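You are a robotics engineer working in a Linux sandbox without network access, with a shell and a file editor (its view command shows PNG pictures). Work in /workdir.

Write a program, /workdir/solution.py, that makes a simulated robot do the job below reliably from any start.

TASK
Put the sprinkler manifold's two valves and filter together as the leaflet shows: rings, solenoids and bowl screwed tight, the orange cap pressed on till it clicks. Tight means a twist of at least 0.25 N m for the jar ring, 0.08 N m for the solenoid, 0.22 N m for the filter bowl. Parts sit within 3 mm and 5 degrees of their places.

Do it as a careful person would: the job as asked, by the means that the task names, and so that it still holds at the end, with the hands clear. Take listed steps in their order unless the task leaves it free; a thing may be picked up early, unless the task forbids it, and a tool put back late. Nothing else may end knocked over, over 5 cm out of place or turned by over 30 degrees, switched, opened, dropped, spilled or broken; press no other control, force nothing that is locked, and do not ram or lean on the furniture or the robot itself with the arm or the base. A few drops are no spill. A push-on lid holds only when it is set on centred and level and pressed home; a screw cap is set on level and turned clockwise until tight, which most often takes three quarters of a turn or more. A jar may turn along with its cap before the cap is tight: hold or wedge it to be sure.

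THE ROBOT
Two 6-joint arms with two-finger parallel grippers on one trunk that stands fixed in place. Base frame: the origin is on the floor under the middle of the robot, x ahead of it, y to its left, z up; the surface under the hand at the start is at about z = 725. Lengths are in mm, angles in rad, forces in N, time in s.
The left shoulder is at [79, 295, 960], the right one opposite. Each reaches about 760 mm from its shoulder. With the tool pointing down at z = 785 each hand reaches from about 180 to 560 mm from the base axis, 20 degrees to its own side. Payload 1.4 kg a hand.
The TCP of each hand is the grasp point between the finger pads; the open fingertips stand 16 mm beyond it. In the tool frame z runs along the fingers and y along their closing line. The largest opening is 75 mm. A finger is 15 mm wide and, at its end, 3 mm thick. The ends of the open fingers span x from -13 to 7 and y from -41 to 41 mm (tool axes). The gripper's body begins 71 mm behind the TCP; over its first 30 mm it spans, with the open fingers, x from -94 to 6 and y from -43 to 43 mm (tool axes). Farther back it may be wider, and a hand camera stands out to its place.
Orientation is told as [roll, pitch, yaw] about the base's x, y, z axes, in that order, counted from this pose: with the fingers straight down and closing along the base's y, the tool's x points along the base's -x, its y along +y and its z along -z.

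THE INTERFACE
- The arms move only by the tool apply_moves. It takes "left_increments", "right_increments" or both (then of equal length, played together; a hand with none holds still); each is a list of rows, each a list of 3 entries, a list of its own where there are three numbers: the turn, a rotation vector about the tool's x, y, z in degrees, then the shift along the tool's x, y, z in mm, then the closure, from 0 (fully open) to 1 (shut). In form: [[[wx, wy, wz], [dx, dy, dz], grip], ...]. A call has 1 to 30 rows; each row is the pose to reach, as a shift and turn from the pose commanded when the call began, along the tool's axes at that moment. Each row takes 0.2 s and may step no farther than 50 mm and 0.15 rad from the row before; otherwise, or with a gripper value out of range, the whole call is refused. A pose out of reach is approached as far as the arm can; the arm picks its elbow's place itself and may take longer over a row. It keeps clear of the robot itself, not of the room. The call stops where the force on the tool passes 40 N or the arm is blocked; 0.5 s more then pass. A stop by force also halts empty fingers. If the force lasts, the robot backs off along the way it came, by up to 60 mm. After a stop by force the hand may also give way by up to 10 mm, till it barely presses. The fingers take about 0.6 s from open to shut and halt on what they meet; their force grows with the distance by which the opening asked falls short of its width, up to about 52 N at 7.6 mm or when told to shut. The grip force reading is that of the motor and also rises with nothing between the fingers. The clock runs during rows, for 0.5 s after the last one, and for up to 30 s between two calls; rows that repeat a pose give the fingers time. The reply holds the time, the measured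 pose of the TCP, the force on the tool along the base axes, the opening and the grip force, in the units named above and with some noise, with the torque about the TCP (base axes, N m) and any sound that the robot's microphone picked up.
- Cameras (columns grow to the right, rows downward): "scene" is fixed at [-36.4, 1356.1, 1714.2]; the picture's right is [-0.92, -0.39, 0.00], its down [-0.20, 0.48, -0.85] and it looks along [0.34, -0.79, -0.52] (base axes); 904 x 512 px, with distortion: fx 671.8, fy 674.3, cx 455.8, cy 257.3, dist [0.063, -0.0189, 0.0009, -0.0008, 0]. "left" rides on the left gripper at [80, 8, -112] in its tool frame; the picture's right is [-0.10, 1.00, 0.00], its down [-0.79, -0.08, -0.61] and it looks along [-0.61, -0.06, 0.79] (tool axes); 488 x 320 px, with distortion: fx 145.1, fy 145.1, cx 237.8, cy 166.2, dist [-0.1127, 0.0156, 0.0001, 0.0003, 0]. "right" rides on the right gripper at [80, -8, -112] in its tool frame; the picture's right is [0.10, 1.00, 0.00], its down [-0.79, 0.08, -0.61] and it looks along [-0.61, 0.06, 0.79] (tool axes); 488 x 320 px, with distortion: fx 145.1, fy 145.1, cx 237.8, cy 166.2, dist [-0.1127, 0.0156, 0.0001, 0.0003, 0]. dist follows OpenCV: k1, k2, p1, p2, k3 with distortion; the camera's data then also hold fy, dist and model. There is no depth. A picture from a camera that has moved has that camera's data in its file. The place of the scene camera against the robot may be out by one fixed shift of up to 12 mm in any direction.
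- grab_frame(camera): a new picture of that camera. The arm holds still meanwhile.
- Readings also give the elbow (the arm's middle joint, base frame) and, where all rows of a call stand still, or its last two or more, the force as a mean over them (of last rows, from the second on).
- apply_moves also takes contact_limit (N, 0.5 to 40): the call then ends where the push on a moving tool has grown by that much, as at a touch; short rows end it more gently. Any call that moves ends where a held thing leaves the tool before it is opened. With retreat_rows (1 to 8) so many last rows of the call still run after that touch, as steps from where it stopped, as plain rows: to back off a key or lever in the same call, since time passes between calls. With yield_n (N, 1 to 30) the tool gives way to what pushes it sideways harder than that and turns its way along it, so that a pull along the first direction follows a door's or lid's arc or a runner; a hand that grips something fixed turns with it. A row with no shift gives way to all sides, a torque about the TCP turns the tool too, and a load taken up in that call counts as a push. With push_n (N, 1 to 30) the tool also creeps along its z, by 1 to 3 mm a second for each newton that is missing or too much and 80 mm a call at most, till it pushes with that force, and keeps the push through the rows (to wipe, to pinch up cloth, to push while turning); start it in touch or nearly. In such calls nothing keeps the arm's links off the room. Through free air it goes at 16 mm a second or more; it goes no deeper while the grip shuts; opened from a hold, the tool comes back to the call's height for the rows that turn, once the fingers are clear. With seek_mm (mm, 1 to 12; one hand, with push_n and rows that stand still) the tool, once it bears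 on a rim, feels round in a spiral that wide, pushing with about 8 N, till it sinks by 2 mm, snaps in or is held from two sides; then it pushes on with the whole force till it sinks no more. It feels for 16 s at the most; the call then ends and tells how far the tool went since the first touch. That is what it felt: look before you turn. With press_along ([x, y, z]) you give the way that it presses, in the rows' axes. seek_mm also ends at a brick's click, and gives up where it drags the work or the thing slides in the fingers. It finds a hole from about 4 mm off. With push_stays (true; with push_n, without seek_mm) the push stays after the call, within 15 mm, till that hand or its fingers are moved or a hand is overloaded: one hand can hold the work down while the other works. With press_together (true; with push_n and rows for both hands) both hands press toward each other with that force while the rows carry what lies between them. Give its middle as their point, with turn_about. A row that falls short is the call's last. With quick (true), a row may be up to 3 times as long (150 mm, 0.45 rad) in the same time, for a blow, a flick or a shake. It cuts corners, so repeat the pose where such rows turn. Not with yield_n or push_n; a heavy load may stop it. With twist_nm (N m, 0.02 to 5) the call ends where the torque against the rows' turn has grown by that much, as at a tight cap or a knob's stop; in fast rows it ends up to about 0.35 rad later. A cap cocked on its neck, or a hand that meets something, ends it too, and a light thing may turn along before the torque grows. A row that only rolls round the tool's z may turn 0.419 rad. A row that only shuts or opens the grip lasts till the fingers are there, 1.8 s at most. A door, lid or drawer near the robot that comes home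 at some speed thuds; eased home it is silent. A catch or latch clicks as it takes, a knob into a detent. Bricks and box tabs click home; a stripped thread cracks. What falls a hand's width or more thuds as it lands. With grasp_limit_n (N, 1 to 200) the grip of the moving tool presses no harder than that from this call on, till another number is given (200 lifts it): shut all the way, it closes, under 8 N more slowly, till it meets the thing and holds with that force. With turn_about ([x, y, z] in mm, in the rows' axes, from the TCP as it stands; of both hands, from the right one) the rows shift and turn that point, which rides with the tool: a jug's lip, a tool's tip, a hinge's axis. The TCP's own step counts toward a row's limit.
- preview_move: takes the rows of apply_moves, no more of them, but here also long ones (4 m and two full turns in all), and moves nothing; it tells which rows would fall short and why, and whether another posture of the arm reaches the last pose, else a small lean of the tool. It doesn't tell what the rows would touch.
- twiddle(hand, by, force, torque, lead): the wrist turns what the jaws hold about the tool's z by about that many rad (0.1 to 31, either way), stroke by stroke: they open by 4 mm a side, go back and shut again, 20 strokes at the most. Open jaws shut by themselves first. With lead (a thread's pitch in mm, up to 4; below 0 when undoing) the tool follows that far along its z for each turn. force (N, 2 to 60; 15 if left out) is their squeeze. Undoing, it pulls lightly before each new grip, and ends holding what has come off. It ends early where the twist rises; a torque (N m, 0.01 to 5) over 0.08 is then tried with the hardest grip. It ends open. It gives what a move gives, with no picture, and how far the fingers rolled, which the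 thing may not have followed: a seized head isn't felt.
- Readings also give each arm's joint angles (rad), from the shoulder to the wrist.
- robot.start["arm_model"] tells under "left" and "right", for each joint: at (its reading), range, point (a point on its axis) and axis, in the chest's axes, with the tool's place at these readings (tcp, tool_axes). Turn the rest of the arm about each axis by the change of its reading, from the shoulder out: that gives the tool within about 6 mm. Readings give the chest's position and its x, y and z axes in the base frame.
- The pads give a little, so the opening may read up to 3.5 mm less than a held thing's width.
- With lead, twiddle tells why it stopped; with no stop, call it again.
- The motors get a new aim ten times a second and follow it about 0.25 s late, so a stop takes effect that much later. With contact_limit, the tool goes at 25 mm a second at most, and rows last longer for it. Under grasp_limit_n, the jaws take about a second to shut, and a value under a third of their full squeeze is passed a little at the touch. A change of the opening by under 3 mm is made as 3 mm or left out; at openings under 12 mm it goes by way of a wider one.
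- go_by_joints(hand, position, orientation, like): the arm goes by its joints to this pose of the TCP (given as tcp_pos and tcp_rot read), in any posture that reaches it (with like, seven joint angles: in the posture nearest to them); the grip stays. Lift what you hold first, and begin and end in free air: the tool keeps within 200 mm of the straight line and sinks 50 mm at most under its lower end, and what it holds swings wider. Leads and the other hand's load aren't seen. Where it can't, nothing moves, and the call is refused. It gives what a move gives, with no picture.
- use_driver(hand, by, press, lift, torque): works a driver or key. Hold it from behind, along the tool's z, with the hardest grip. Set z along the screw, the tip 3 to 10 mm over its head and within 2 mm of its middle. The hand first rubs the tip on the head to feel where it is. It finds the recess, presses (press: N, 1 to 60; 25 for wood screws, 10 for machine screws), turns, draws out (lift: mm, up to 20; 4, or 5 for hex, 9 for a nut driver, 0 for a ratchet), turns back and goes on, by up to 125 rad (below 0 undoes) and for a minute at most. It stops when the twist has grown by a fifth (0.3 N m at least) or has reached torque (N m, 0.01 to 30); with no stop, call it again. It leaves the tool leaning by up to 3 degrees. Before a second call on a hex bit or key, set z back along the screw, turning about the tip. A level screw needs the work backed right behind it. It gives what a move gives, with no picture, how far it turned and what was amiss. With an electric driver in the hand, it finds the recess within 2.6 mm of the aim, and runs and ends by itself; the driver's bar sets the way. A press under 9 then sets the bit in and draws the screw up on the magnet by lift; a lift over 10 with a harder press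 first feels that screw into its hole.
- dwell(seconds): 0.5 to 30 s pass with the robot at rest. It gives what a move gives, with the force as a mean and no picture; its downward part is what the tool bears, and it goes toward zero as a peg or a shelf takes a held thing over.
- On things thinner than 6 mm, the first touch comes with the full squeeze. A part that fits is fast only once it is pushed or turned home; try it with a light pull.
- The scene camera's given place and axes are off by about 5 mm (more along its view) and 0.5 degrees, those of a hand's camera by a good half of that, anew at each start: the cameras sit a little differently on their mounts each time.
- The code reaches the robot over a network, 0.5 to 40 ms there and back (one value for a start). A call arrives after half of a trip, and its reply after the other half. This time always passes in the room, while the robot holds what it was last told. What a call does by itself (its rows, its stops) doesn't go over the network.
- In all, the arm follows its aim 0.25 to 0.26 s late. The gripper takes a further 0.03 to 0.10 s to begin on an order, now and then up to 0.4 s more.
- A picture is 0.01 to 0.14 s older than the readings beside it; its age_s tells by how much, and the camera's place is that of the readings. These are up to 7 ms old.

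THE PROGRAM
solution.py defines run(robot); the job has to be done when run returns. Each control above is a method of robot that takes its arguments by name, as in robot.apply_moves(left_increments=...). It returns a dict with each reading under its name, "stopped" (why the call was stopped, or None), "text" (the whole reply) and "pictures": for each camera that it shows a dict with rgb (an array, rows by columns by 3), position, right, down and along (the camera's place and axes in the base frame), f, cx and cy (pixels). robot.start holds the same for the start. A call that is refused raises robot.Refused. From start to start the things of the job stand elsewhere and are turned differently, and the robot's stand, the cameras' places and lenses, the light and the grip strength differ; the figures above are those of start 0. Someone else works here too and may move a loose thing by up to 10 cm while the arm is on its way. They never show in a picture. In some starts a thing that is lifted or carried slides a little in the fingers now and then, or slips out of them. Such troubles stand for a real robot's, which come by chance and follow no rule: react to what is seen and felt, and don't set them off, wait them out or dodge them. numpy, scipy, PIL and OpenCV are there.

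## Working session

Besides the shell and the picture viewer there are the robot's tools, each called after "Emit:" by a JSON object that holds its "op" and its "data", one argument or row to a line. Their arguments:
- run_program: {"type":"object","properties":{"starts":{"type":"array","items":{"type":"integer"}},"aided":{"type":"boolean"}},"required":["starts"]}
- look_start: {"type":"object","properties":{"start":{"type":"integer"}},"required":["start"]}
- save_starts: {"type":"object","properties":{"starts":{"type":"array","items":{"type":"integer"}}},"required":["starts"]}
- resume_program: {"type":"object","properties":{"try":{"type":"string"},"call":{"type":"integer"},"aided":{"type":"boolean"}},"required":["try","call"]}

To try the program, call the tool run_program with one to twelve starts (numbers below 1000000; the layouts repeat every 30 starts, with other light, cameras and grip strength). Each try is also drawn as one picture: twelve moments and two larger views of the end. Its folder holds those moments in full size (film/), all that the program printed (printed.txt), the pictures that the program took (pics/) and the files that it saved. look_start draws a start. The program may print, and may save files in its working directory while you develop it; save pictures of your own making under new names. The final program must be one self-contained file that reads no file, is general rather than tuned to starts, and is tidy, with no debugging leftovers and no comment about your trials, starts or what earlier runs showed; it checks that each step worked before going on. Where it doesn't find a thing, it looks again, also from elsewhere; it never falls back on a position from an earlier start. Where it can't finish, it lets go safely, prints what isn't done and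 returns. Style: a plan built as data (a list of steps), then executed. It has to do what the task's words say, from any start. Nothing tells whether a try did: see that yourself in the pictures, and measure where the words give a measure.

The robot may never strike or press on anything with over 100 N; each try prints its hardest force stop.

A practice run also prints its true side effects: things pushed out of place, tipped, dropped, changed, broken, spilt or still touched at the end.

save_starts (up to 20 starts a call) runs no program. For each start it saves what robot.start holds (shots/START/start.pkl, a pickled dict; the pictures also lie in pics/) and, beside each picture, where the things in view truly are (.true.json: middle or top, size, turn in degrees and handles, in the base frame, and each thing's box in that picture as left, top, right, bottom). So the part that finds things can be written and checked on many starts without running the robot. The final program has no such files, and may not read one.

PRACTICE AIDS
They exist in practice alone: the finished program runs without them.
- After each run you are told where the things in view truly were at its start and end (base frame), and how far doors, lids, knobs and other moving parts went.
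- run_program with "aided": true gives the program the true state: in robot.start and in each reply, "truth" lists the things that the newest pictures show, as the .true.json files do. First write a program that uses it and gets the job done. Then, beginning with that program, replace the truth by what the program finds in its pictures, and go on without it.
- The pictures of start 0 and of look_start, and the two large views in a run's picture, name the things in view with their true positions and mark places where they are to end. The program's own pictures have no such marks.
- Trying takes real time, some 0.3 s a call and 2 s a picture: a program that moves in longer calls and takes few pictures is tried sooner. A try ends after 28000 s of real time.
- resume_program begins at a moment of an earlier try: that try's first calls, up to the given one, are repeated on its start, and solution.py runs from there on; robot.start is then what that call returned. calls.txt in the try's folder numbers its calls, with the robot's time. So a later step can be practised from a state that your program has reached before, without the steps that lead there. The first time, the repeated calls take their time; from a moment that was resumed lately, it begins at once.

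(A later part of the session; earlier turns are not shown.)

```bash
cd /workdir; cat src/a_geometry.py src/b_shapes.py src/c_model.py
```

```text
"""Put the sprinkler manifold together: two valves and a filter, in the order of the leaflet.

The board and the manifold are the landmarks: every hand picture is fitted to their model, which
calibrates the soft arms as they work. All parts are bodies of revolution. Each is found in the
pictures, stood up or passed to the other hand by way of the bench where need be, set in its
place, screwed or pressed home, and looked at again.

Lengths are in mm and angles in rad; poses are 4 x 4 matrices in the frame of the bench.
"""
from dataclasses import dataclass, field
from itertools import islice, product

import cv2
import numpy as np
from scipy.ndimage import minimum_filter1d
from scipy.spatial.transform import Rotation


class Trouble(Exception):
    """A step has gone wrong; it may be tried again."""


# ---------------------------------------------------------------- geometry

X, Y, Z = EYE = np.eye(3)
DEG = np.pi / 180


def norm(v):
    return np.linalg.norm(v, axis=-1)


def unit(v):
    return v / (norm(v)[..., None] + 1e-12)


def grid(*axes):
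    """All combinations of the values, one array for each axis."""
    return [a.ravel() for a in np.meshgrid(*axes, indexing="ij")]


def turn(axis, angle):
    """Rotation matrices about one unit axis."""
    k, angle = np.cross(EYE, axis), np.asarray(angle)[..., None, None]
    return EYE + np.sin(angle) * k + (1 - np.cos(angle)) * (k @ k)


def rotvec(rotation):
    return Rotation.from_matrix(rotation).as_rotvec()


def frame(rotation=EYE, place=(0, 0, 0)):
    pose = np.zeros(np.broadcast_shapes(np.shape(rotation)[:-2], np.shape(place)[:-1]) + (4, 4))
    pose[..., :3, :3], pose[..., :3, 3], pose[..., 3, 3] = rotation, place, 1
    return pose


def shift(x=0, y=0, z=0):
    return frame(EYE, np.stack(np.broadcast_arrays(x, y, z), -1))


def moved(pose, offset):
    return frame(pose[..., :3, :3], pose[..., :3, 3] + offset)


def inverse(pose):
    back = np.swapaxes(pose[..., :3, :3], -1, -2)
    return frame(back, -(back @ pose[..., :3, 3:])[..., 0])


def carry(pose, points):
    """Points given in a frame, in the frame's parent; many poses take a list of points each."""
    place = pose[:3, 3] if pose.ndim == 2 else pose[..., None, :3, 3]
    return np.asarray(points, float) @ np.swapaxes(pose[..., :3, :3], -1, -2) + place


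def twist(x, centre=np.zeros(3)):
    """The motion that turns by x[:3] about the centre and shifts by x[3:]."""
    rotation = Rotation.from_rotvec(x[..., :3]).as_matrix()
    return frame(rotation, centre - rotation @ centre + x[..., 3:])


def untwist(motion, centre):
    return np.r_[rotvec(motion[:3, :3]), carry(motion, centre) - centre]


def along(axis, place=(0, 0, 0)):
    """Frames whose z is the axis."""
    heading = np.arctan2(axis[..., 1], axis[..., 0])
    return frame(turn(Z, heading) @ turn(Y, np.arccos(np.clip(axis[..., 2], -1, 1))), place)


def angle_between(a, b):
    return np.arccos(np.clip((a * b).sum(-1), -1, 1))


def spread(turns, shifts, axes=EYE):
    """The covariance of a twist, from its deviations about and along some axes."""
    sigma = np.r_[np.broadcast_to(turns, 3), np.broadcast_to(shifts, 3)]
    root = np.kron(np.eye(2), axes) * sigma
    return root @ root.T


def between(a, b, count):
    """Evenly spaced poses after a, up to b."""
    share = np.arange(1, count + 1)[:, None] / count
    return twist(share * untwist(b @ inverse(a), a[:3, 3]), a[:3, 3]) @ a
# ---------------------------------------------------------------- shapes

class Lathe:
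    """A body of revolution about z. Its profile runs anticlockwise through (r, z) or
    (r, z, colour); a colour holds from that corner on."""

    def __init__(self, profile, around=40, lengthwise=5):
        self.corners = np.array([p[:2] for p in profile], float)
        colours = []
        for corner in profile[:-1]:
            colours.append(corner[2] if len(corner) > 2 else colours[-1])
        self.colours = np.array(colours, float)
        self.around, self.lengthwise = around, lengthwise
        self.sides = np.diff(self.corners, axis=0)
        self.normals = unit(self.sides[:, ::-1] * [1, -1])
        r, z = self.corners.T
        self.middle = Z * (z.min() + z.max()) / 2
        self.radius = np.hypot(r, z - self.middle[2]).max()
        self.drums, levels = [], np.unique(z)
        walls = np.maximum(r[:-1], r[1:])
        for low, high in zip(levels, levels[1:]):
            rising, falling = (z[:-1] <= low) & (z[1:] >= high), (z[:-1] >= high) & (z[1:] <= low)
            drum = [walls[rising].max(), walls[falling].max(initial=-99), low, high]
            if self.drums and self.drums[-1][:2] == drum[:2]:
                drum[2] = self.drums.pop()[2]
            self.drums.append(drum)

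    def distance(self, points, wider_than=0):
        """How far points are from the body, taken as a stack of drums; negative inside."""
        r, z = np.hypot(points[..., 0], points[..., 1]), points[..., 2]
        least = np.inf
        for outer, inner, low, high in self.drums:
            if outer > wider_than:
                a, b = np.maximum(r - outer, inner - r), np.maximum(low - z, z - high)
                outside = np.hypot(np.maximum(a, 0), np.maximum(b, 0))
                least = np.minimum(least, outside + np.minimum(np.maximum(a, b), 0))
        return least

    def cast(self, eye, rays):
        """Distance, colour and normal where rays meet the surface."""
        nr, nz = self.normals.T
        r0, z0 = self.corners[:-1].T
        k = nr * r0 + nz * (z0 - eye[2])
        a = np.outer(rays[:, 0] ** 2 + rays[:, 1] ** 2, nr ** 2) - np.outer(rays[:, 2] ** 2, nz ** 2)
        b = np.outer(rays[:, :2] @ eye[:2], nr ** 2) + np.outer(rays[:, 2], nz * k)
        root = np.sqrt(np.maximum(b * b - a * (nr ** 2 * (eye[:2] @ eye[:2]) - k * k), 0))
        t = np.stack([-b - root, -b + root], 1) / np.where(abs(a) < 1e-12, 1e-12, a)[:, None]
        x, y, z = (eye[i] + t * rays[:, i, None, None] for i in range(3))
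        dr, dz = np.sqrt(x * x + y * y) - r0, z - z0
        share = (dr * self.sides[:, 0] + dz * self.sides[:, 1]) / norm(self.sides) ** 2
        on_side = (t > 0) & (share >= 0) & (share <= 1) & (abs(dr * nr + dz * nz) < .01)
        t = np.where(on_side, t, np.inf).reshape(len(rays), -1)
        side, t = t.argmin(1) % len(nr), t.min(1)
        outward = unit(eye[:2] + rays[:, :2] * np.minimum(t, 1e4)[:, None])
        return t, self.colours[side], np.c_[outward * nr[side, None], nz[side]]

    def outline(self, eye):
        """Points, directions and lengths of the rims and of the flanks as seen from the eye."""
        rims = self.corners[self.corners[:, 0] > 0]
        r, z = np.repeat(rims, self.around, 0).T
        a = np.tile(np.arange(self.around) * 2 * np.pi / self.around, len(rims))
        pieces = [(np.c_[r * np.cos(a), r * np.sin(a), z], np.c_[-np.sin(a), np.cos(a), 0 * a],
                   r * 2 * np.pi / self.around)]
        n = self.lengthwise
        for corner, side, normal in zip(self.corners, self.sides, self.normals):
            if normal[0] > .05:
                reach = corner[0] + normal[1] / normal[0] * (corner[1] - eye[2])
                half = np.arccos(np.clip(reach / (norm(eye[:2]) + 1e-9), -1, 1))
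                for a in np.arctan2(eye[1], eye[0]) + np.array([half, -half]):
                    plane = np.array([[np.cos(a), np.sin(a), 0], Z])
                    pieces.append(((corner + (np.arange(n)[:, None] + .5) / n * side) @ plane,
                                   np.tile(unit(side) @ plane, (n, 1)), np.full(n, norm(side) / n)))
        return [np.concatenate(p) for p in zip(*pieces)]


class Box:
    """A block between two values of x, y and z; a slope (normal, offset) may cut a piece off."""

    def __init__(self, x, y, z, colour=(np.nan,) * 3, counts=(8, 8, 1), slopes=()):
        low, high = np.sort([x, y, z]).T.astype(float)
        self.middle, self.half, self.radius = (low + high) / 2, (high - low) / 2, norm(high - low) / 2
        self.colour, self.counts = np.array(colour, float), counts
        self.normals = np.vstack([EYE, -EYE] + [s[0] for s in slopes])
        self.offsets = np.r_[high, -low, [s[1] for s in slopes]]

    def distance(self, points):
        beyond = abs(points - self.middle) - self.half
        return norm(np.maximum(beyond, 0)) + np.minimum(beyond.max(-1), 0)

    def cast(self, eye, rays):
        rate = rays @ self.normals.T
        t = (self.offsets - self.normals @ eye) / np.where(abs(rate) < 1e-12, 1e-12, rate)
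        entries = np.where(rate < 0, t, -np.inf)
        enter, leave = entries.max(1), np.where(rate >= 0, t, np.inf).min(1)
        return (np.where((enter < leave) & (enter > 0), enter, np.inf),
                np.broadcast_to(self.colour, rays.shape), self.normals[entries.argmax(1)])

    def outline(self, eye):
        pieces = []
        for i, n in enumerate(self.counts):
            spans = [(-1, 1)] * 3
            spans[i] = (2 * np.arange(n) + 1) / n - 1
            pieces.append((self.middle + np.stack(grid(*spans), 1) * self.half,
                           np.tile(EYE[i], (4 * n, 1)), np.full(4 * n, 2 * self.half[i] / n)))
        return [np.concatenate(p) for p in zip(*pieces)]


def placed(pose, bodies):
    """A body is a pair of shape and pose."""
    return [(shape, pose @ own) for shape, own in bodies]


def cast(bodies, eye, rays):
    """Distance, shaded colour and number of the first body that each ray meets."""
    depth, colour = np.full(len(rays), np.inf), np.full(rays.shape, np.nan)
    owner = np.full(len(rays), -1)
    for i, (shape, pose) in enumerate(bodies):
        middle = carry(pose, shape.middle) - eye
        ahead = rays @ middle
        near = np.flatnonzero((middle @ middle - ahead ** 2 < shape.radius ** 2)
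                              & (ahead - shape.radius < depth) & (ahead + shape.radius > 0))
        if len(near):
            t, paint, normal = shape.cast((eye - pose[:3, 3]) @ pose[:3, :3], rays[near] @ pose[:3, :3])
            hit = t < depth[near]
            near = near[hit]
            depth[near], owner[near] = t[hit], i
            colour[near] = paint[hit] * (.78 + .22 * normal[hit] @ pose[2, :3])[:, None]
    return depth, colour, owner


def gaps(bodies, points, radii, far=30):
    """The room between each ball and the bodies, told up to far."""
    flat = points.reshape(-1, 3)
    radii = np.broadcast_to(radii, points.shape[:-1]).ravel()
    room = np.full(len(flat), float(far))
    low, high = flat.min(0) - radii.max() - far, flat.max(0) + radii.max() + far
    squares = (flat * flat).sum(1)
    for shape, pose in bodies:
        middle = carry(pose, shape.middle)
        if norm(middle - np.clip(middle, low, high)) < shape.radius:
            near = np.flatnonzero(squares - 2 * flat @ middle + middle @ middle
                                  < (shape.radius + radii + far) ** 2)
            local = (flat[near] - pose[:3, 3]) @ pose[:3, :3]
            room[near] = np.minimum(room[near], shape.distance(local) - radii[near])
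    return room.reshape(points.shape[:-1])
# ---------------------------------------------------------------- the bench and the parts

WOOD, CLOTH, PLATE, CLEAT = (185, 150, 100), (105, 125, 102), (62, 66, 76), (160, 112, 68)
HOUSING, PIPE, LABEL, PEG = (42, 46, 42), (205, 203, 198), (175, 170, 160), (150, 112, 70)
RED, WHITE, GREY, GREEN = (165, 52, 42), (200, 200, 195), (105, 108, 112), (42, 100, 55)
BLACK, YELLOW, MESH, ORANGE = (36, 36, 36), (200, 165, 25), (105, 95, 78), (205, 95, 25)
BLUE, STEEL, HOLE, RUST = (40, 75, 145), (165, 165, 162), (14, 14, 14), (110, 45, 5)
SHADE, MIRROR = (50, 52, 55), (np.nan,) * 3

# The board's frame has its origin in the middle of its top; the manifold's frame is the same
# when it stands midway between its cleats.
BOARD_TOP, BOARD_HALF, BOARD_THICK = 737, (140, 325), 12
PORTS = {"middle valve": (40, 0), "right valve": (40, -86), "filter": (40, 86)}
PEGS = [(-92, 128, 4.7, 6.2), (-92, 80, 4.7, 6.2), (-92, -87.8, 4.1, 13.5),
        (-92, -149.8, 4.1, 13.5), (-8, -286.2, 9.1, 9)]
GASKET_STAND = (-8, -212, 8)


def board_bodies():
    (x, y), here = BOARD_HALF, frame()
    bodies = [(Box((-x, x), (-y, y), (-BOARD_THICK, 0), WOOD, (40, 90, 1)), here),
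              (Box((-23.8, -13), (-30, 30), (0, 5.8), CLEAT, (4, 14, 2)), here)]
    bodies += [(Box((15.3, 75.3), (123 * s, 133.8 * s), (0, 5.8), CLEAT, (14, 4, 2)), here)
               for s in (1, -1)]
    bodies += [(Lathe([(r, 0, PEG), (r, h), (0, h)], 12, 2), shift(x, y)) for x, y, r, h in PEGS]
    socket = Lathe([(8.3, 0, PEG), (8.3, 8.3), (4.1, 8.3, (50, 35, 20)), (4.1, 0), (0, 0)], 16, 2)
    stand = Lathe([(22.5, 0, PEG), (22.5, 8), (19.8, 8), (19.8, 12, CLEAT), (0, 12)], 24, 1)
    return bodies + [(socket, shift(-92, 22)), (socket, shift(-92, -26)),
                     (stand, shift(*GASKET_STAND[:2]))]


VALVE = Lathe([(24.8, 5, HOUSING), (24.8, 50), (21.4, 50), (21.4, 43), (15.4, 43, HOLE), (15.4, 30),
               (8.8, 30), (8.8, 34.8, (130, 130, 128)), (4.6, 34.8, HOLE), (0, 34.8)])
FILTER_HEAD = Lathe([(20.1, 5, HOUSING), (20.1, 33), (24.4, 33), (24.4, 37), (20.1, 37), (20.1, 50),
                     (13.1, 50, HOLE), (13.1, 20), (0, 20)])
MOUTHS = {name: (FILTER_HEAD if name == "filter" else VALVE, shift(*place)) for name, place in PORTS.items()}


def manifold_bodies():
    outlet = Lathe([(0, 0, HOUSING), (14, 0), (14, 11), (12.5, 11), (12.5, 75)], 24)
    pipe = [(0, -109, PIPE), (16, -109)]
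    for start in (-64.4, 21.6):
        pipe += [(16, start), (12.6, start), (12.6, start + 42.8), (16, start + 42.8)]
    pipe = Lathe(pipe + [(16, 107.7), (0, 107.7)], 20, 8)
    bodies = [(Box((-12, 102), (-122, 122), (0, 5), PLATE, (25, 50, 1)), frame()),
              (pipe, frame(turn(X, -90 * DEG), (86.3, 0, 21)))]
    for name, (x, y) in PORTS.items():
        bodies += [MOUTHS[name],
                   (outlet, frame(turn(Y, 90 * DEG), (-9.7, y, 21))),
                   (Box((-6.6, 2.2), (y - 35.2, y - 16.6), (5, 5.2), LABEL, (4, 6, 1)), frame())]
    return bodies


BOARD, MANIFOLD = board_bodies(), manifold_bodies()
TABLE = [(Box((-330, 330), (-600, 600), (-60, -BOARD_THICK), CLOTH), frame())]
# Room that is left to the leaflet behind the board and to the tray and the cloths beside it.
SURROUNDINGS = [(Box((0, 30), (-185, 260), (0, 320)), frame(turn(Y, 15 * DEG), (148, 0, -12))),
                (Box((-200, 200), (345, 650), (-12, 35)), frame()),
                (Box((-200, 300), (-650, -370), (-12, 20)), frame())]


@dataclass(eq=False)
class Kind:
    """A kind of part. Its frame has the origin at its foot and z along its axis."""
    name: str
    count: int
    shape: Lathe
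    bands: tuple                # where it may be held: (radius, from z, to z)
    squeeze: float              # N
    reversible: bool = False    # both ends are alike

    @property
    def length(self):
        return 2 * self.shape.middle[2]

    @property
    def radius(self):
        return self.shape.corners[:, 0].max()


DIAPHRAGM = Kind("diaphragm", 2, Lathe([
    (0, 0, WHITE), (9, 0), (9, 8, RED), (20.9, 8), (20.9, 11), (9.6, 11, WHITE), (9.6, 19.3),
    (4.55, 19.3), (4.55, 26), (0, 26)]), ((9.6, 11, 19.3),), 4)
SPRING = Kind("spring", 2, Lathe([
    (5.3, 0, STEEL), (6.8, 0), (6.8, 18), (5.3, 18), (5.3, 0)], 24), ((6.8, 0, 18),), 8, True)
BONNET = Kind("bonnet", 2, Lathe([
    (0, 20, SHADE), (13, 20), (13, 0, GREY), (20.9, 0), (20.9, 6), (16.3, 6), (16.3, 28.3),
    (12.4, 28.3), (12.4, 46), (8.2, 46, SHADE), (8.2, 37, HOLE), (0, 37)]),
    ((16.3, 6, 28.3), (12.4, 28.3, 46)), 25)
RING = Kind("jar ring", 2, Lathe([
    (25.3, 0, GREEN), (29.4, 0), (29.4, 17.5), (16.9, 17.5), (16.9, 15, (20, 45, 25)), (25.3, 15),
    (25.3, 0)]), ((29.4, 0, 17.5),), 25)
PLUNGER = Kind("plunger", 2, Lathe([
    (0, 0, STEEL), (3, 0), (4, 1, MIRROR), (4, 29, STEEL), (3, 30), (0, 30)], 16),
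    ((4, 1, 29),), 15, True)
SOLENOID = Kind("solenoid", 2, Lathe([
    (0, 6, HOLE), (4.4, 6), (4.4, 0, BLACK), (7.4, 0), (7.4, 8.5), (12.55, 8.5),
    (12.55, 20.4, YELLOW), (12.55, 37, BLACK), (12.55, 46), (0, 46)], 32), ((12.55, 8.5, 46),), 25)
GASKET = Kind("gasket", 1, Lathe([
    (20.5, 0, BLUE), (25.1, 0), (25.1, 3.8), (20.5, 3.8), (20.5, 0)]), ((25.1, 0, 3.8),), 4, True)
SCREEN = Kind("filter screen", 1, Lathe([
    (9.9, 0, YELLOW), (12.65, 0), (12.65, 7), (12.3, 7, MESH), (12.3, 63, YELLOW), (12.65, 63),
    (12.65, 70), (9.9, 70, SHADE), (9.9, 0)], 32, 8), ((12.65, 0, 70),), 10, True)
BOWL = Kind("filter bowl", 1, Lathe([
    (0, 70, HOLE), (16, 70), (16, 15), (21, 15), (21, 0, BLACK), (24.1, 0), (24.1, 17.8), (18.9, 17.8),
    (18.9, 78), (15, 80), (7.5, 80), (7.5, 91), (0, 91)], 40, 8), ((18.9, 17.8, 78),), 35)
CAP = Kind("orange cap", 1, Lathe([
    (0, 12, RUST), (7.8, 12), (7.8, 0, ORANGE), (11.8, 0), (11.8, 15), (0, 15)], 32),
    ((11.8, 0, 15),), 25)
KINDS = [DIAPHRAGM, SPRING, BONNET, RING, PLUNGER, SOLENOID, GASKET, SCREEN, BOWL, CAP]


@dataclass(eq=False)
class Part:
    kind: Kind
    pose: np.ndarray
    port: str = None            # where it is fitted
    views: list = field(default_factory=list)   # pictures of it where it lies now

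    @property
    def body(self):
        return self.kind.shape, self.pose

    @property
    def middle(self):
        return carry(self.pose, self.kind.shape.middle)

    @property
    def axis(self):
        return self.pose[:3, 2]
```

```bash
cd /workdir; cat src/d_vision.py src/e_arm.py
```

```text
# ---------------------------------------------------------------- pictures and edges

class View:
    """A picture with its lens and the pose of its camera."""

    def __init__(self, picture):
        self.image = picture["rgb"].astype(np.float32)
        self.size = np.array(self.image.shape[1::-1])
        self.focal = np.array([picture["f"], picture.get("fy", picture["f"])])
        self.centre = np.array([picture["cx"], picture["cy"]])
        self.distortion = np.array(picture.get("dist", np.zeros(5)), float)
        u, _, v = np.linalg.svd(np.array([picture[k] for k in ("right", "down", "along")]).T)
        self.pose = frame(u @ v, picture["position"])
        self.hands = []         # the bodies of the robot that may be in the way
        self.colours = None     # see colour_evidence

    @property
    def eye(self):
        return self.pose[:3, 3]

    def project(self, points):
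        local = (points - self.eye) @ self.pose[:3, :3]
        x = local[..., :2] / np.maximum(local[..., 2:], 1e-3)
        in_range = (abs(x) < .75 * self.size / self.focal).all(-1, keepdims=True)
        k1, k2, p1, p2, k3 = self.distortion
        rr = (x * x).sum(-1, keepdims=True)
        x = x * (1 + rr * (k1 + rr * (k2 + rr * k3)) + 2 * (x @ [[p2], [p1]])) + rr * [p2, p1]
        return np.where(in_range, x * self.focal + self.centre, -999.)

    def rays(self, pixels):
        x = ((pixels - self.centre) / self.focal).reshape(-1, 1, 2)
        x = cv2.undistortPointsIter(x, EYE, self.distortion, None, None, (1, 20, 0))[:, 0]
        return unit(np.c_[x, np.ones(len(x))]) @ self.pose[:3, :3].T

    def shows(self, pixels, border=2):
        return ((pixels > border) & (pixels < self.size - 1 - border)).all(-1)

    def sample(self, pixels, image=None):
        image = self.image if image is None else image
        count = pixels.size // 2
        rows = np.resize(pixels.astype(np.float32), (-(-count // 1024), 1024, 2))
        values = cv2.remap(image, rows, None, cv2.INTER_LINEAR, borderMode=cv2.BORDER_REPLICATE)
        return values.reshape((-1,) + image.shape[2:])[:count].reshape(pixels.shape[:-1] + image.shape[2:])

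    def pixels(self, step):
        return np.stack(grid(*(np.arange(step // 2, n, step, dtype=float) for n in self.size)), 1)

    def balance(self, bodies):
        """Take out the colour cast: the board, the first of the bodies, is to look like wood."""
        pixels = self.pixels(8)
        colours = self.sample(pixels)[cast(bodies + self.hands, self.eye, self.rays(pixels))[2] == 0]
        colours = colours[colours[:, 0] > 1.2 * colours[:, 2]]
        if len(colours) > 20:
            self.image = self.image * (WOOD / np.median(colours, 0)).astype(np.float32)


class Edges:
    """Points of a model's outline, each with the places across it where the picture has an edge."""
    STEP = .5

    def __init__(self, view, points, directions, lengths, reach, colours):
        """colours are those expected on the two sides, NaN where they aren't known."""
        self.view, self.points = view, points
        self.pixels, tangents, scale = self.project(view, points, directions)
        self.normals = tangents[:, ::-1] * [1, -1]
        self.weights = np.minimum(lengths * scale, 6) / 3
        half = int(reach / self.STEP)
        steps = np.arange(-half - 4, half + 5)[:, None] * self.STEP
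        line = self.pixels[:, None] + steps * self.normals[:, None]
        aside = (np.clip(self.weights, .3, 1.5)[:, None] * tangents)[:, None]
        seen = (view.sample(line) + view.sample(line + aside) + view.sample(line - aside)) / 3
        change, expected = seen[:, 6:-2] - seen[:, 2:-6], colours[1] - colours[0]
        known = ~np.isnan(expected[:, :1])
        size = norm(change)
        agreeing = np.where(known, (change * unit(np.nan_to_num(expected))[:, None]).sum(2), size)
        strength = np.maximum(agreeing, 0) ** 2 / (size + 1e-6)
        ratio = np.log((np.stack([seen[:, :-8], seen[:, 8:]]) + 12) / (colours[:, :, None] + 12))
        light = ratio.mean(-1, keepdims=True)
        unlike = np.nan_to_num((light[..., 0] / .55) ** 2 + (norm(ratio - light) / .25) ** 2).sum(0)
        a, b, c = strength[:, :-2], strength[:, 1:-1], strength[:, 2:]
        faint = 6 + .15 * np.where(known, norm(expected)[:, None], 40)
        quality = np.where((b >= a) & (b > c), b * b / (b * b + faint ** 2) / (1 + unlike[:, 1:-1] / 2), 0)
        best = np.argsort(-quality, axis=1)[:, :4]
        fine = np.clip((a - c) / 2 / np.minimum(a - 2 * b + c, -1e-6), -.5, .5)
        self.offsets = (best + 1 - half + np.take_along_axis(fine, best, 1)) * self.STEP
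        self.quality = np.take_along_axis(quality, best, 1)

    @staticmethod
    def project(view, points, directions):
        pixels = view.project(points)
        step = (view.project(points + .1 * directions) - pixels) * 10
        return pixels, unit(step), norm(step)

    def slopes(self, centre):
        """How far each point moves across its edge as the model twists about the centre."""
        push = np.stack([((self.view.project(self.points + .1 * axis) - self.pixels) * self.normals).sum(1)
                         for axis in EYE], 1) * 10
        return np.c_[np.cross(self.points - centre, push), push]


def find_edges(view, bodies, others, reach, above=-np.inf):
    """Look for the visible outline of the bodies, up to reach pixels from where it should be."""
    pieces = []
    for i, (shape, pose) in enumerate(bodies):
        points, directions, lengths = shape.outline(carry(inverse(pose), view.eye))
        pieces.append((carry(pose, points), directions @ pose[:3, :3].T, lengths, np.full(len(points), i)))
    points, directions, lengths, owners = (np.concatenate(p) for p in zip(*pieces))
    pixels, tangents, scale = Edges.project(view, points, directions)
    everything, distance = bodies + others + view.hands, norm(points - view.eye)
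    keep = np.flatnonzero(view.shows(pixels, 4) & (lengths * scale > .25) & (points[:, 2] > above))
    keep = keep[cast(everything, view.eye, unit(points[keep] - view.eye))[0] > distance[keep] - 1.5]
    if len(keep) < 3:
        return None
    across = .8 * tangents[keep, ::-1] * [1, -1]
    depth, colours, seen = cast(everything, view.eye, view.rays(np.r_[pixels[keep] - across, pixels[keep] + across]))
    depth, colours, seen = depth.reshape(2, -1), colours.reshape(2, -1, 3), seen.reshape(2, -1)
    hidden = ((seen >= len(bodies)) & (depth < distance[keep] - 3)).any(0)
    useful = (seen == owners[keep]).any(0) & ~hidden & ~(norm(colours[1] - colours[0]) < 12)
    if useful.sum() < 3:
        return None
    keep = keep[useful]
    edges = Edges(view, points[keep], directions[keep], lengths[keep], reach, colours[:, useful])
    edges.owners = owners[keep]
    return edges


def fit_edges(edge_sets, slopes, prior, covariance, reach):
    """The motion that best lays the outlines on their edges, the pictures' information about it
    and the share of the outline that found an edge."""
    offsets, quality, weights = (np.concatenate([getattr(e, name) for e in edge_sets])
                                 for name in ("offsets", "quality", "weights"))
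    stiffness, x = np.linalg.inv(covariance), np.zeros(len(prior))
    for width in np.repeat(np.geomspace(reach / 2, .7, 5), 3):
        miss = offsets - (slopes @ x)[:, None]
        belief = quality * np.exp(-.5 * (miss / width) ** 2)
        belief *= weights[:, None] * np.sqrt(quality) / (belief.sum(1, keepdims=True) + .08)
        information = slopes.T @ (slopes * belief.sum(1)[:, None]) / width ** 2
        pull = slopes.T @ (belief * miss).sum(1) / width ** 2 + stiffness @ (prior - x)
        x = x + np.linalg.solve(information + stiffness, pull)
    return x, information, belief.sum() / weights.sum()


def fit_bodies(views, bodies, others, centre, covariance, reaches=(5, 3), **options):
    """The motion about the centre that lays the bodies on their edges in the views."""
    motion, information, share = frame(), np.zeros((6, 6)), 0.
    for reach in reaches:
        found = [find_edges(view, placed(motion, bodies), others, reach, **options) for view in views]
        found = [edges for edges in found if edges]
        if not found:
            break
        middle = carry(motion, centre)
        x, information, share = fit_edges(found, np.vstack([e.slopes(middle) for e in found]),
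                                          untwist(inverse(motion), middle), covariance, reach)
        motion = twist(x, middle) @ motion
    return motion, information, share
# ---------------------------------------------------------------- the arms

SIDES = {"left": 1, "right": -1}
FINGERS_DOWN = np.diag([-1., 1, -1])
# Each joint: where it sits on the link before, its axis and its angle at a reading of zero.
LINKS = [((0, 0, 0), Z, 0), ((20, 0, 0), Y, 0), ((0, 0, 264), Y, -np.pi / 2),
         ((245, 0, 60), Y, -np.pi / 2), ((0, 0, -74), X, 0), ((0, 0, 0), Z, 0)]
FLANGE = frame(FINGERS_DOWN, (-44, 0, -166.3))
MASSES = [(1, (0, 0, 132), 1.4), (2, (120, 0, 50), 1.), (3, (20, 0, -50), .45),
          (4, (0, 0, -30), .4), (5, (-5, 0, -80), .7)]
LOWEST = np.array([-2.5, -1.535, .55, -1.535, -1.535, -2.059])
HIGHEST = np.array([2.5, 2.059, 3.054, 1.535, 1.535, 2.059])
STIFFNESS = np.array([500, 350, 500, 25, 12, 30])      # N m/rad
FULL_OPENING = 75
# A finger along the tool's z: (z, its edge toward -x, its thickness). Its other edge is at x = 6.5.
FINGER = np.array([(-58, -75, 22.6), (-48, -65, 22.6), (-32, -48.5, 15.1), (-12, -30, 6.5),
                   (2, -16.5, 3.9), (16, -6, 2)])
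# The fingers' and the motor's outline as the hand's camera sees it: (x, y from the pad, z).
FINGER_OUTLINE = [[(-52.7, 2.5, -36.2), (-34.1, 1.2, -16.2), (-17.8, -.1, .8), (-5.3, -.4, 12.8)],
                  [(7, 1.8, 13.3), (6.9, 3.9, 1.8), (6.7, 6.5, -12.2), (6.5, 15.1, -32.2),
                   (6.5, 22.6, -50.2), (7.9, 22.6, -62.2)]]
MOTOR_OUTLINE = [(-43.4, 28.9, -97.2), (-39.9, 27.9, -132.2)]
FINGER_SHAPES = [Box((-75, 7), (0, 24 * s), (-60, 15), BLACK, slopes=[((-.72, 0, .69), 15.5), ((0, .95 * s, .3), 7)])
                 for s in (1, -1)]
PALM = [(Box((-94, 8), (-48, 48), (-90, -58), BLACK), frame()),
        (Lathe([(0, -270, BLACK), (31, -270), (31, -84), (0, -84)]), shift(-44)),
        (Box((0, 106), (-24, 24), (-160, -118), BLACK), frame())]


def link_frames(angles, shoulder):
    """The frames of the six links and of the tool."""
    frames = [shoulder]
    for i, (place, axis, zero) in enumerate(LINKS):
        frames.append(frames[-1] @ frame(turn(axis, angles[..., i] + zero), place))
    return frames[1:] + [frames[-1] @ FLANGE]


def joint_angles(tool, shoulder):
    """The angles that put the tool at a pose; NaN out of reach."""
    wrist = inverse(shoulder) @ tool @ inverse(FLANGE)
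    x, y, z = np.moveaxis(wrist[..., :3, 3], -1, 0)
    swing = np.arctan2(y, x)
    rest = turn(Z, -swing) @ wrist[..., :3, :3]
    pitch = np.arctan2(rest[..., 0, 2], rest[..., 2, 2])
    out, up = np.hypot(x, y) - 20 + 74 * np.sin(pitch), z + 74 * np.cos(pitch)
    upper, lower = 264, np.hypot(245, 60)
    cosine = (out ** 2 + up ** 2 - upper ** 2 - lower ** 2) / (2 * upper * lower)
    bend = np.where(abs(cosine) < 1, np.arccos(np.clip(cosine, -1, 1)), np.nan)
    lift = np.arctan2(out, up) - np.arctan2(lower * np.sin(bend), upper + lower * cosine)
    elbow = bend + np.arctan2(60, 245)
    return np.stack([swing, lift, elbow, (pitch - lift - elbow + 2 * np.pi) % (2 * np.pi) - np.pi,
                     np.arcsin(np.clip(-rest[..., 1, 2], -1, 1)),
                     np.arctan2(rest[..., 1, 0], rest[..., 1, 1])], -1)


def gravity_torques(angles):
    frames = link_frames(np.nan_to_num(angles), frame())
    torques = np.zeros(np.shape(angles))
    for link, place, mass in MASSES:
        centre = (frames[link] @ np.r_[place, 1])[..., :3]
        for j in range(1, link + 1):
            lever, axis = centre - frames[j][..., :3, 3], frames[j][..., :3, :3] @ LINKS[j][1]
            torques[..., j] += 9.81e-3 * mass * (lever[..., 0] * axis[..., 1] - lever[..., 1] * axis[..., 0])
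    return torques


def slack(angles):
    """The least distance of the joints from their limits; -1 out of reach."""
    return np.nan_to_num(np.minimum(angles - LOWEST, HIGHEST - angles).min(-1), nan=-1)


def tool_pose(place, heading=0., tilt=0.):
    """The fingers point down, then are tilted up toward the heading."""
    return frame(turn(Z, heading) @ turn(Y, -np.asarray(tilt)) @ FINGERS_DOWN, place)


def finger_balls(opening):
    """Balls (x, y, z, radius) that stand for the two fingers."""
    balls = []
    for z in (14.8, 10, 4, -3, -11, -20, -30, -41, -52):
        edge, thick = (np.interp(z, FINGER[:, 0], FINGER[:, i]) for i in (1, 2))
        radius = min(thick / 2, 4)
        count = int((6.5 - edge) / (radius + 5)) + 2
        for x, y in product(np.linspace(edge + radius, 6.5 - radius, count), {radius, thick - radius}):
            balls += [(x, s * (opening / 2 + y), z, radius) for s in (1, -1)]
    return np.array(balls)


def hand_balls(opening):
    """Balls for the fingers, the palm, the motor, the camera and its bracket."""
    palm = np.stack(grid(np.linspace(-86, -2, 7), np.linspace(-40, 40, 6), (-76, -95), [9]), 1)
    motor = np.stack(grid([-44], [0], (-115, -140, -166), [36]), 1)
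    camera = np.stack(grid((76, 88, 100), (-18, -6, 6, 18), (-110, -122, -134), [6]), 1)
    bracket = np.stack(grid((0, 20, 40, 60), [0], [-135], [17]), 1)
    return np.vstack([finger_balls(opening), palm, motor, camera, bracket])


class Calibration:
    """Where a hand's camera truly is, given the joints' readings: a Kalman filter over the errors
    of the shoulder's place, of the joints' zeros, their sag and their play, and of the camera's seat."""
    BASE, ZERO, SAG, PLAY, SEAT = (slice(i, i + 6) for i in range(0, 30, 6))

    def __init__(self, shoulder, mount):
        self.shoulder, self.mount = shoulder, mount
        self.sigma = np.r_[[.8 * DEG] * 3, 18, 18, 5, [1.7 * DEG] * 6, np.array([.01, .3, .3, .6, .6, .6]) * DEG,
                           np.array([.07, .08, .1, .2, .2, .15]) * DEG, [.4 * DEG] * 3, 2, 2, 3.5]
        self.state, self.covariance = np.zeros(30), np.diag(self.sigma ** 2)

    def ends(self, state):
        return self.shoulder @ twist(state[..., self.BASE]), twist(state[..., self.SEAT]) @ self.mount

    def bent(self, angles, state):
        angles = angles + state[..., self.ZERO] + state[..., self.PLAY]
        return angles + state[..., self.SAG] * gravity_torques(angles)

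    def camera(self, angles, state=None):
        state = self.state if state is None else state
        shoulder, seat = self.ends(state)
        return link_frames(self.bent(angles, state), shoulder)[-1] @ seat

    def angles(self, camera):
        """The readings at which the camera is at a pose."""
        shoulder, seat = self.ends(self.state)
        true = joint_angles(camera @ inverse(seat), shoulder)
        return true - self.state[self.ZERO] - self.state[self.PLAY] - self.state[self.SAG] * gravity_torques(true)

    def travel(self, change):
        """What was known of the joints' play fades as they move."""
        kept = np.ones(30)
        kept[self.PLAY] = np.exp(-abs(change) / .05 - norm(change) / .5)
        self.state *= kept
        self.covariance = self.covariance * np.outer(kept, kept) + np.diag((1 - kept ** 2) * self.sigma ** 2)

    def loosen(self, play):
        """The board may have slid on the table."""
        self.covariance[self.BASE, self.BASE] += spread((0, 0, play / 600), (play, play, 0))

    def slopes(self, angles):
        """How the camera twists about its own place with each error."""
        here, steps = self.camera(angles), self.sigma * 1e-3
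        there = self.camera(angles, self.state + np.diag(steps))
        return np.c_[rotvec(there[:, :3, :3] @ here[:3, :3].T), there[:, :3, 3] - here[:3, 3]].T / steps

    def doubt(self, angles):
        slopes = self.slopes(angles)
        return slopes @ self.covariance @ slopes.T

    def learn(self, angles, camera, noise):
        before = self.state
        for _ in range(3):
            here, slopes = self.camera(angles), self.slopes(angles)
            gain = self.covariance @ slopes.T @ np.linalg.inv(slopes @ self.covariance @ slopes.T + noise)
            miss = untwist(camera @ inverse(here), here[:3, 3]) + slopes @ (self.state - before)
            self.state = before + gain @ miss
        covariance = self.covariance - gain @ slopes @ self.covariance
        self.covariance = (covariance + covariance.T) / 2


class Arm:
    """One arm, moved in true poses of its tool."""

    def __init__(self, robot, hand):
        self.robot, self.hand, self.side = robot, hand, SIDES[hand]
        self.shoulder = shift(*np.add(robot.start["chest position"], (60, 300 * self.side, 0)))
        self.reply = robot.start
        self.command = self.reading
        self.readings = joint_angles(self.reading, self.shoulder)
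        self.mount = inverse(self.reading) @ View(robot.start["pictures"][hand]).pose
        self.calibration = Calibration(self.shoulder, self.mount)
        self.closure, self.adrift = 0., True
        self.part = self.hold = None    # the held part and its pose in the tool's frame

    def __getitem__(self, name):
        return self.reply[f"{self.hand}_{name}"]

    @property
    def reading(self):
        return frame(Rotation.from_euler("xyz", self["tcp_rot"]).as_matrix() @ FINGERS_DOWN, self["tcp_pos"])

    @property
    def pose(self):
        return self.tool_at(self.readings)

    @property
    def aim(self):
        return self.tool_at(joint_angles(self.command, self.shoulder))

    def tool_at(self, angles):
        return self.calibration.camera(angles) @ inverse(self.mount)

    def angles_for(self, tool):
        return self.calibration.angles(tool @ self.mount)

    def bodies(self, tool):
        half = self["opening"] / 2
        return placed(tool, PALM + [(shape, shift(y=s * half)) for shape, s in zip(FINGER_SHAPES, (1, -1))])

    def link_balls(self, angles):
        """Centres of balls of about 40 mm radius along the arm, from the elbow to the wrist."""
        frames = link_frames(angles, self.shoulder)
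        return np.concatenate([carry(frames[2], [(x, 0, 55) for x in range(0, 250, 49)]),
                               carry(frames[3], [(20, 0, -40), (40, 0, -74)])], -2)

    def take_in(self, reply):
        self.reply = reply
        angles = joint_angles(self.reading, self.shoulder)
        self.calibration.travel(angles - self.readings)
        self.readings = angles

    def go_by_joints(self, command):
        """The only move that sets the commanded pose outright."""
        orientation = Rotation.from_matrix(command[:3, :3] @ FINGERS_DOWN).as_euler("xyz")
        self.take_in(self.robot.go_by_joints(hand=self.hand, position=command[:3, 3].tolist(),
                                             orientation=orientation.tolist()))
        self.command, self.adrift = command, False

    def play(self, commands, **options):
        """Run through poses as the robot reads them; tell whether the arm got to the end."""
        for first in range(0, len(commands), 30):
            steps = inverse(self.command) @ commands[first:first + 30]
            rows = [[(rotvec(s[:3, :3]) / DEG).tolist(), s[:3, 3].tolist(), self.closure] for s in steps]
            self.take_in(self.robot.apply_moves(**{self.hand + "_increments": rows}, **options))
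            self.command = commands[first + len(steps) - 1]
            if self.reply["stopped"]:
                note("stopped", self.hand, self.reply["stopped"])  #dbg
                self.command, self.adrift = self.reading, True
                return False
        return True

    def follow(self, path, pace=30, **options):
        """Run along a list of joint readings, at most pace mm a row, starting and ending gently."""
        pace = np.repeat(np.broadcast_to(pace, len(path)), 12)
        path = np.vstack([joint_angles(self.command, self.shoulder), path])
        if slack(path[1:]).min() < -.03 or np.isnan(path).any():
            raise Trouble("a move is out of reach")
        share = np.linspace(0, len(path) - 1, len(pace) + 1)
        path = np.stack([np.interp(share, np.arange(len(path)), a) for a in path.T], 1)
        poses = link_frames(path, self.shoulder)[-1]
        turns = norm(rotvec(poses[1:, :3, :3] @ np.swapaxes(poses[:-1, :3, :3], 1, 2)))
        rows = np.r_[0, np.cumsum(np.maximum(norm(np.diff(poses[:, :3, 3], axis=0)) / pace, turns / .11) + 1e-6)]
        speeds = np.ones(int(rows[-1]) + 2)
        speeds[[0, -1]] = .5
        marks = np.cumsum(speeds) / speeds.sum() * rows[-1]
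        angles = np.stack([np.interp(marks, rows, a) for a in path.T], 1)
        return self.play(link_frames(angles, self.shoulder)[-1], **options)

    def through(self, tools, **options):
        """Run through true poses, one a row."""
        angles = self.angles_for(np.asarray(tools))
        if slack(angles).min() < -.03:
            raise Trouble("a move is out of reach")
        return self.play(link_frames(angles, self.shoulder)[-1], **options)

    def straight(self, tool, pace=10, **options):
        start = self.aim
        count = int(norm(tool[:3, 3] - start[:3, 3]) / 10) + 2
        return self.follow(self.angles_for(between(start, tool, count)), pace, **options)

    def give(self, angles, point, force):
        """How far the soft joints give when the hand pushes on a point with a force."""
        frames = link_frames(angles, self.shoulder)
        torques = [f[:3, :3] @ link[1] @ np.cross(point - f[:3, 3], force) for f, link in zip(frames, LINKS)]
        return np.array(torques) / 1000 / STIFFNESS

    def set_opening(self, opening):
        self.closure = float(np.clip(1 - opening / FULL_OPENING, 0, 1))
        self.play(np.array([self.command]))

    def squeeze(self, force):
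        self.closure = 1.
        self.play(np.array([self.command] * 2), grasp_limit_n=force)

    def find_fingers(self, views):
        """Measure the camera's place on the hand by the outline of the open fingers."""
        lines = [np.add(line, (0, FULL_OPENING / 2, 0)) for line in FINGER_OUTLINE] + [np.array(MOTOR_OUTLINE)]
        share = np.linspace(.12, .88, 7)[:, None]
        sides = [(a * [1, s, 1], b * [1, s, 1])[::s] for line in lines for a, b in zip(line, line[1:]) for s in (1, -1)]
        points = np.vstack([a + share * (b - a) for a, b in sides])
        directions = np.repeat([unit(b - a) for a, b in sides], len(share), 0)
        colours = np.repeat([[(28, 28, 28)], [(110, 110, 100)]], len(points), 1).astype(float)
        motion = frame()
        for reach in (8, 5, 3):
            found = [Edges(v, carry(v.pose @ inverse(self.mount) @ motion, points),
                           directions @ (v.pose @ inverse(self.mount))[:3, :3].T,
                           np.full(len(points), 3.), reach, colours) for v in views]
            slopes = np.vstack([e.slopes(e.view.eye) @ np.kron(np.eye(2), e.view.pose[:3, :3]) for e in found])
            in_camera = inverse(self.mount) @ motion @ self.mount
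            x, _, share_found = fit_edges(found, slopes, untwist(inverse(in_camera), np.zeros(3)),
                                          spread(.3 * DEG, 2.5) * len(views) ** -1, reach)
            motion = self.mount @ twist(x) @ in_camera @ inverse(self.mount)
        note("fingers", self.hand, untwist(motion, np.zeros(3)) * ([57] * 3 + [1] * 3), share_found)  #dbg
        self.mount = inverse(motion) @ self.mount
```

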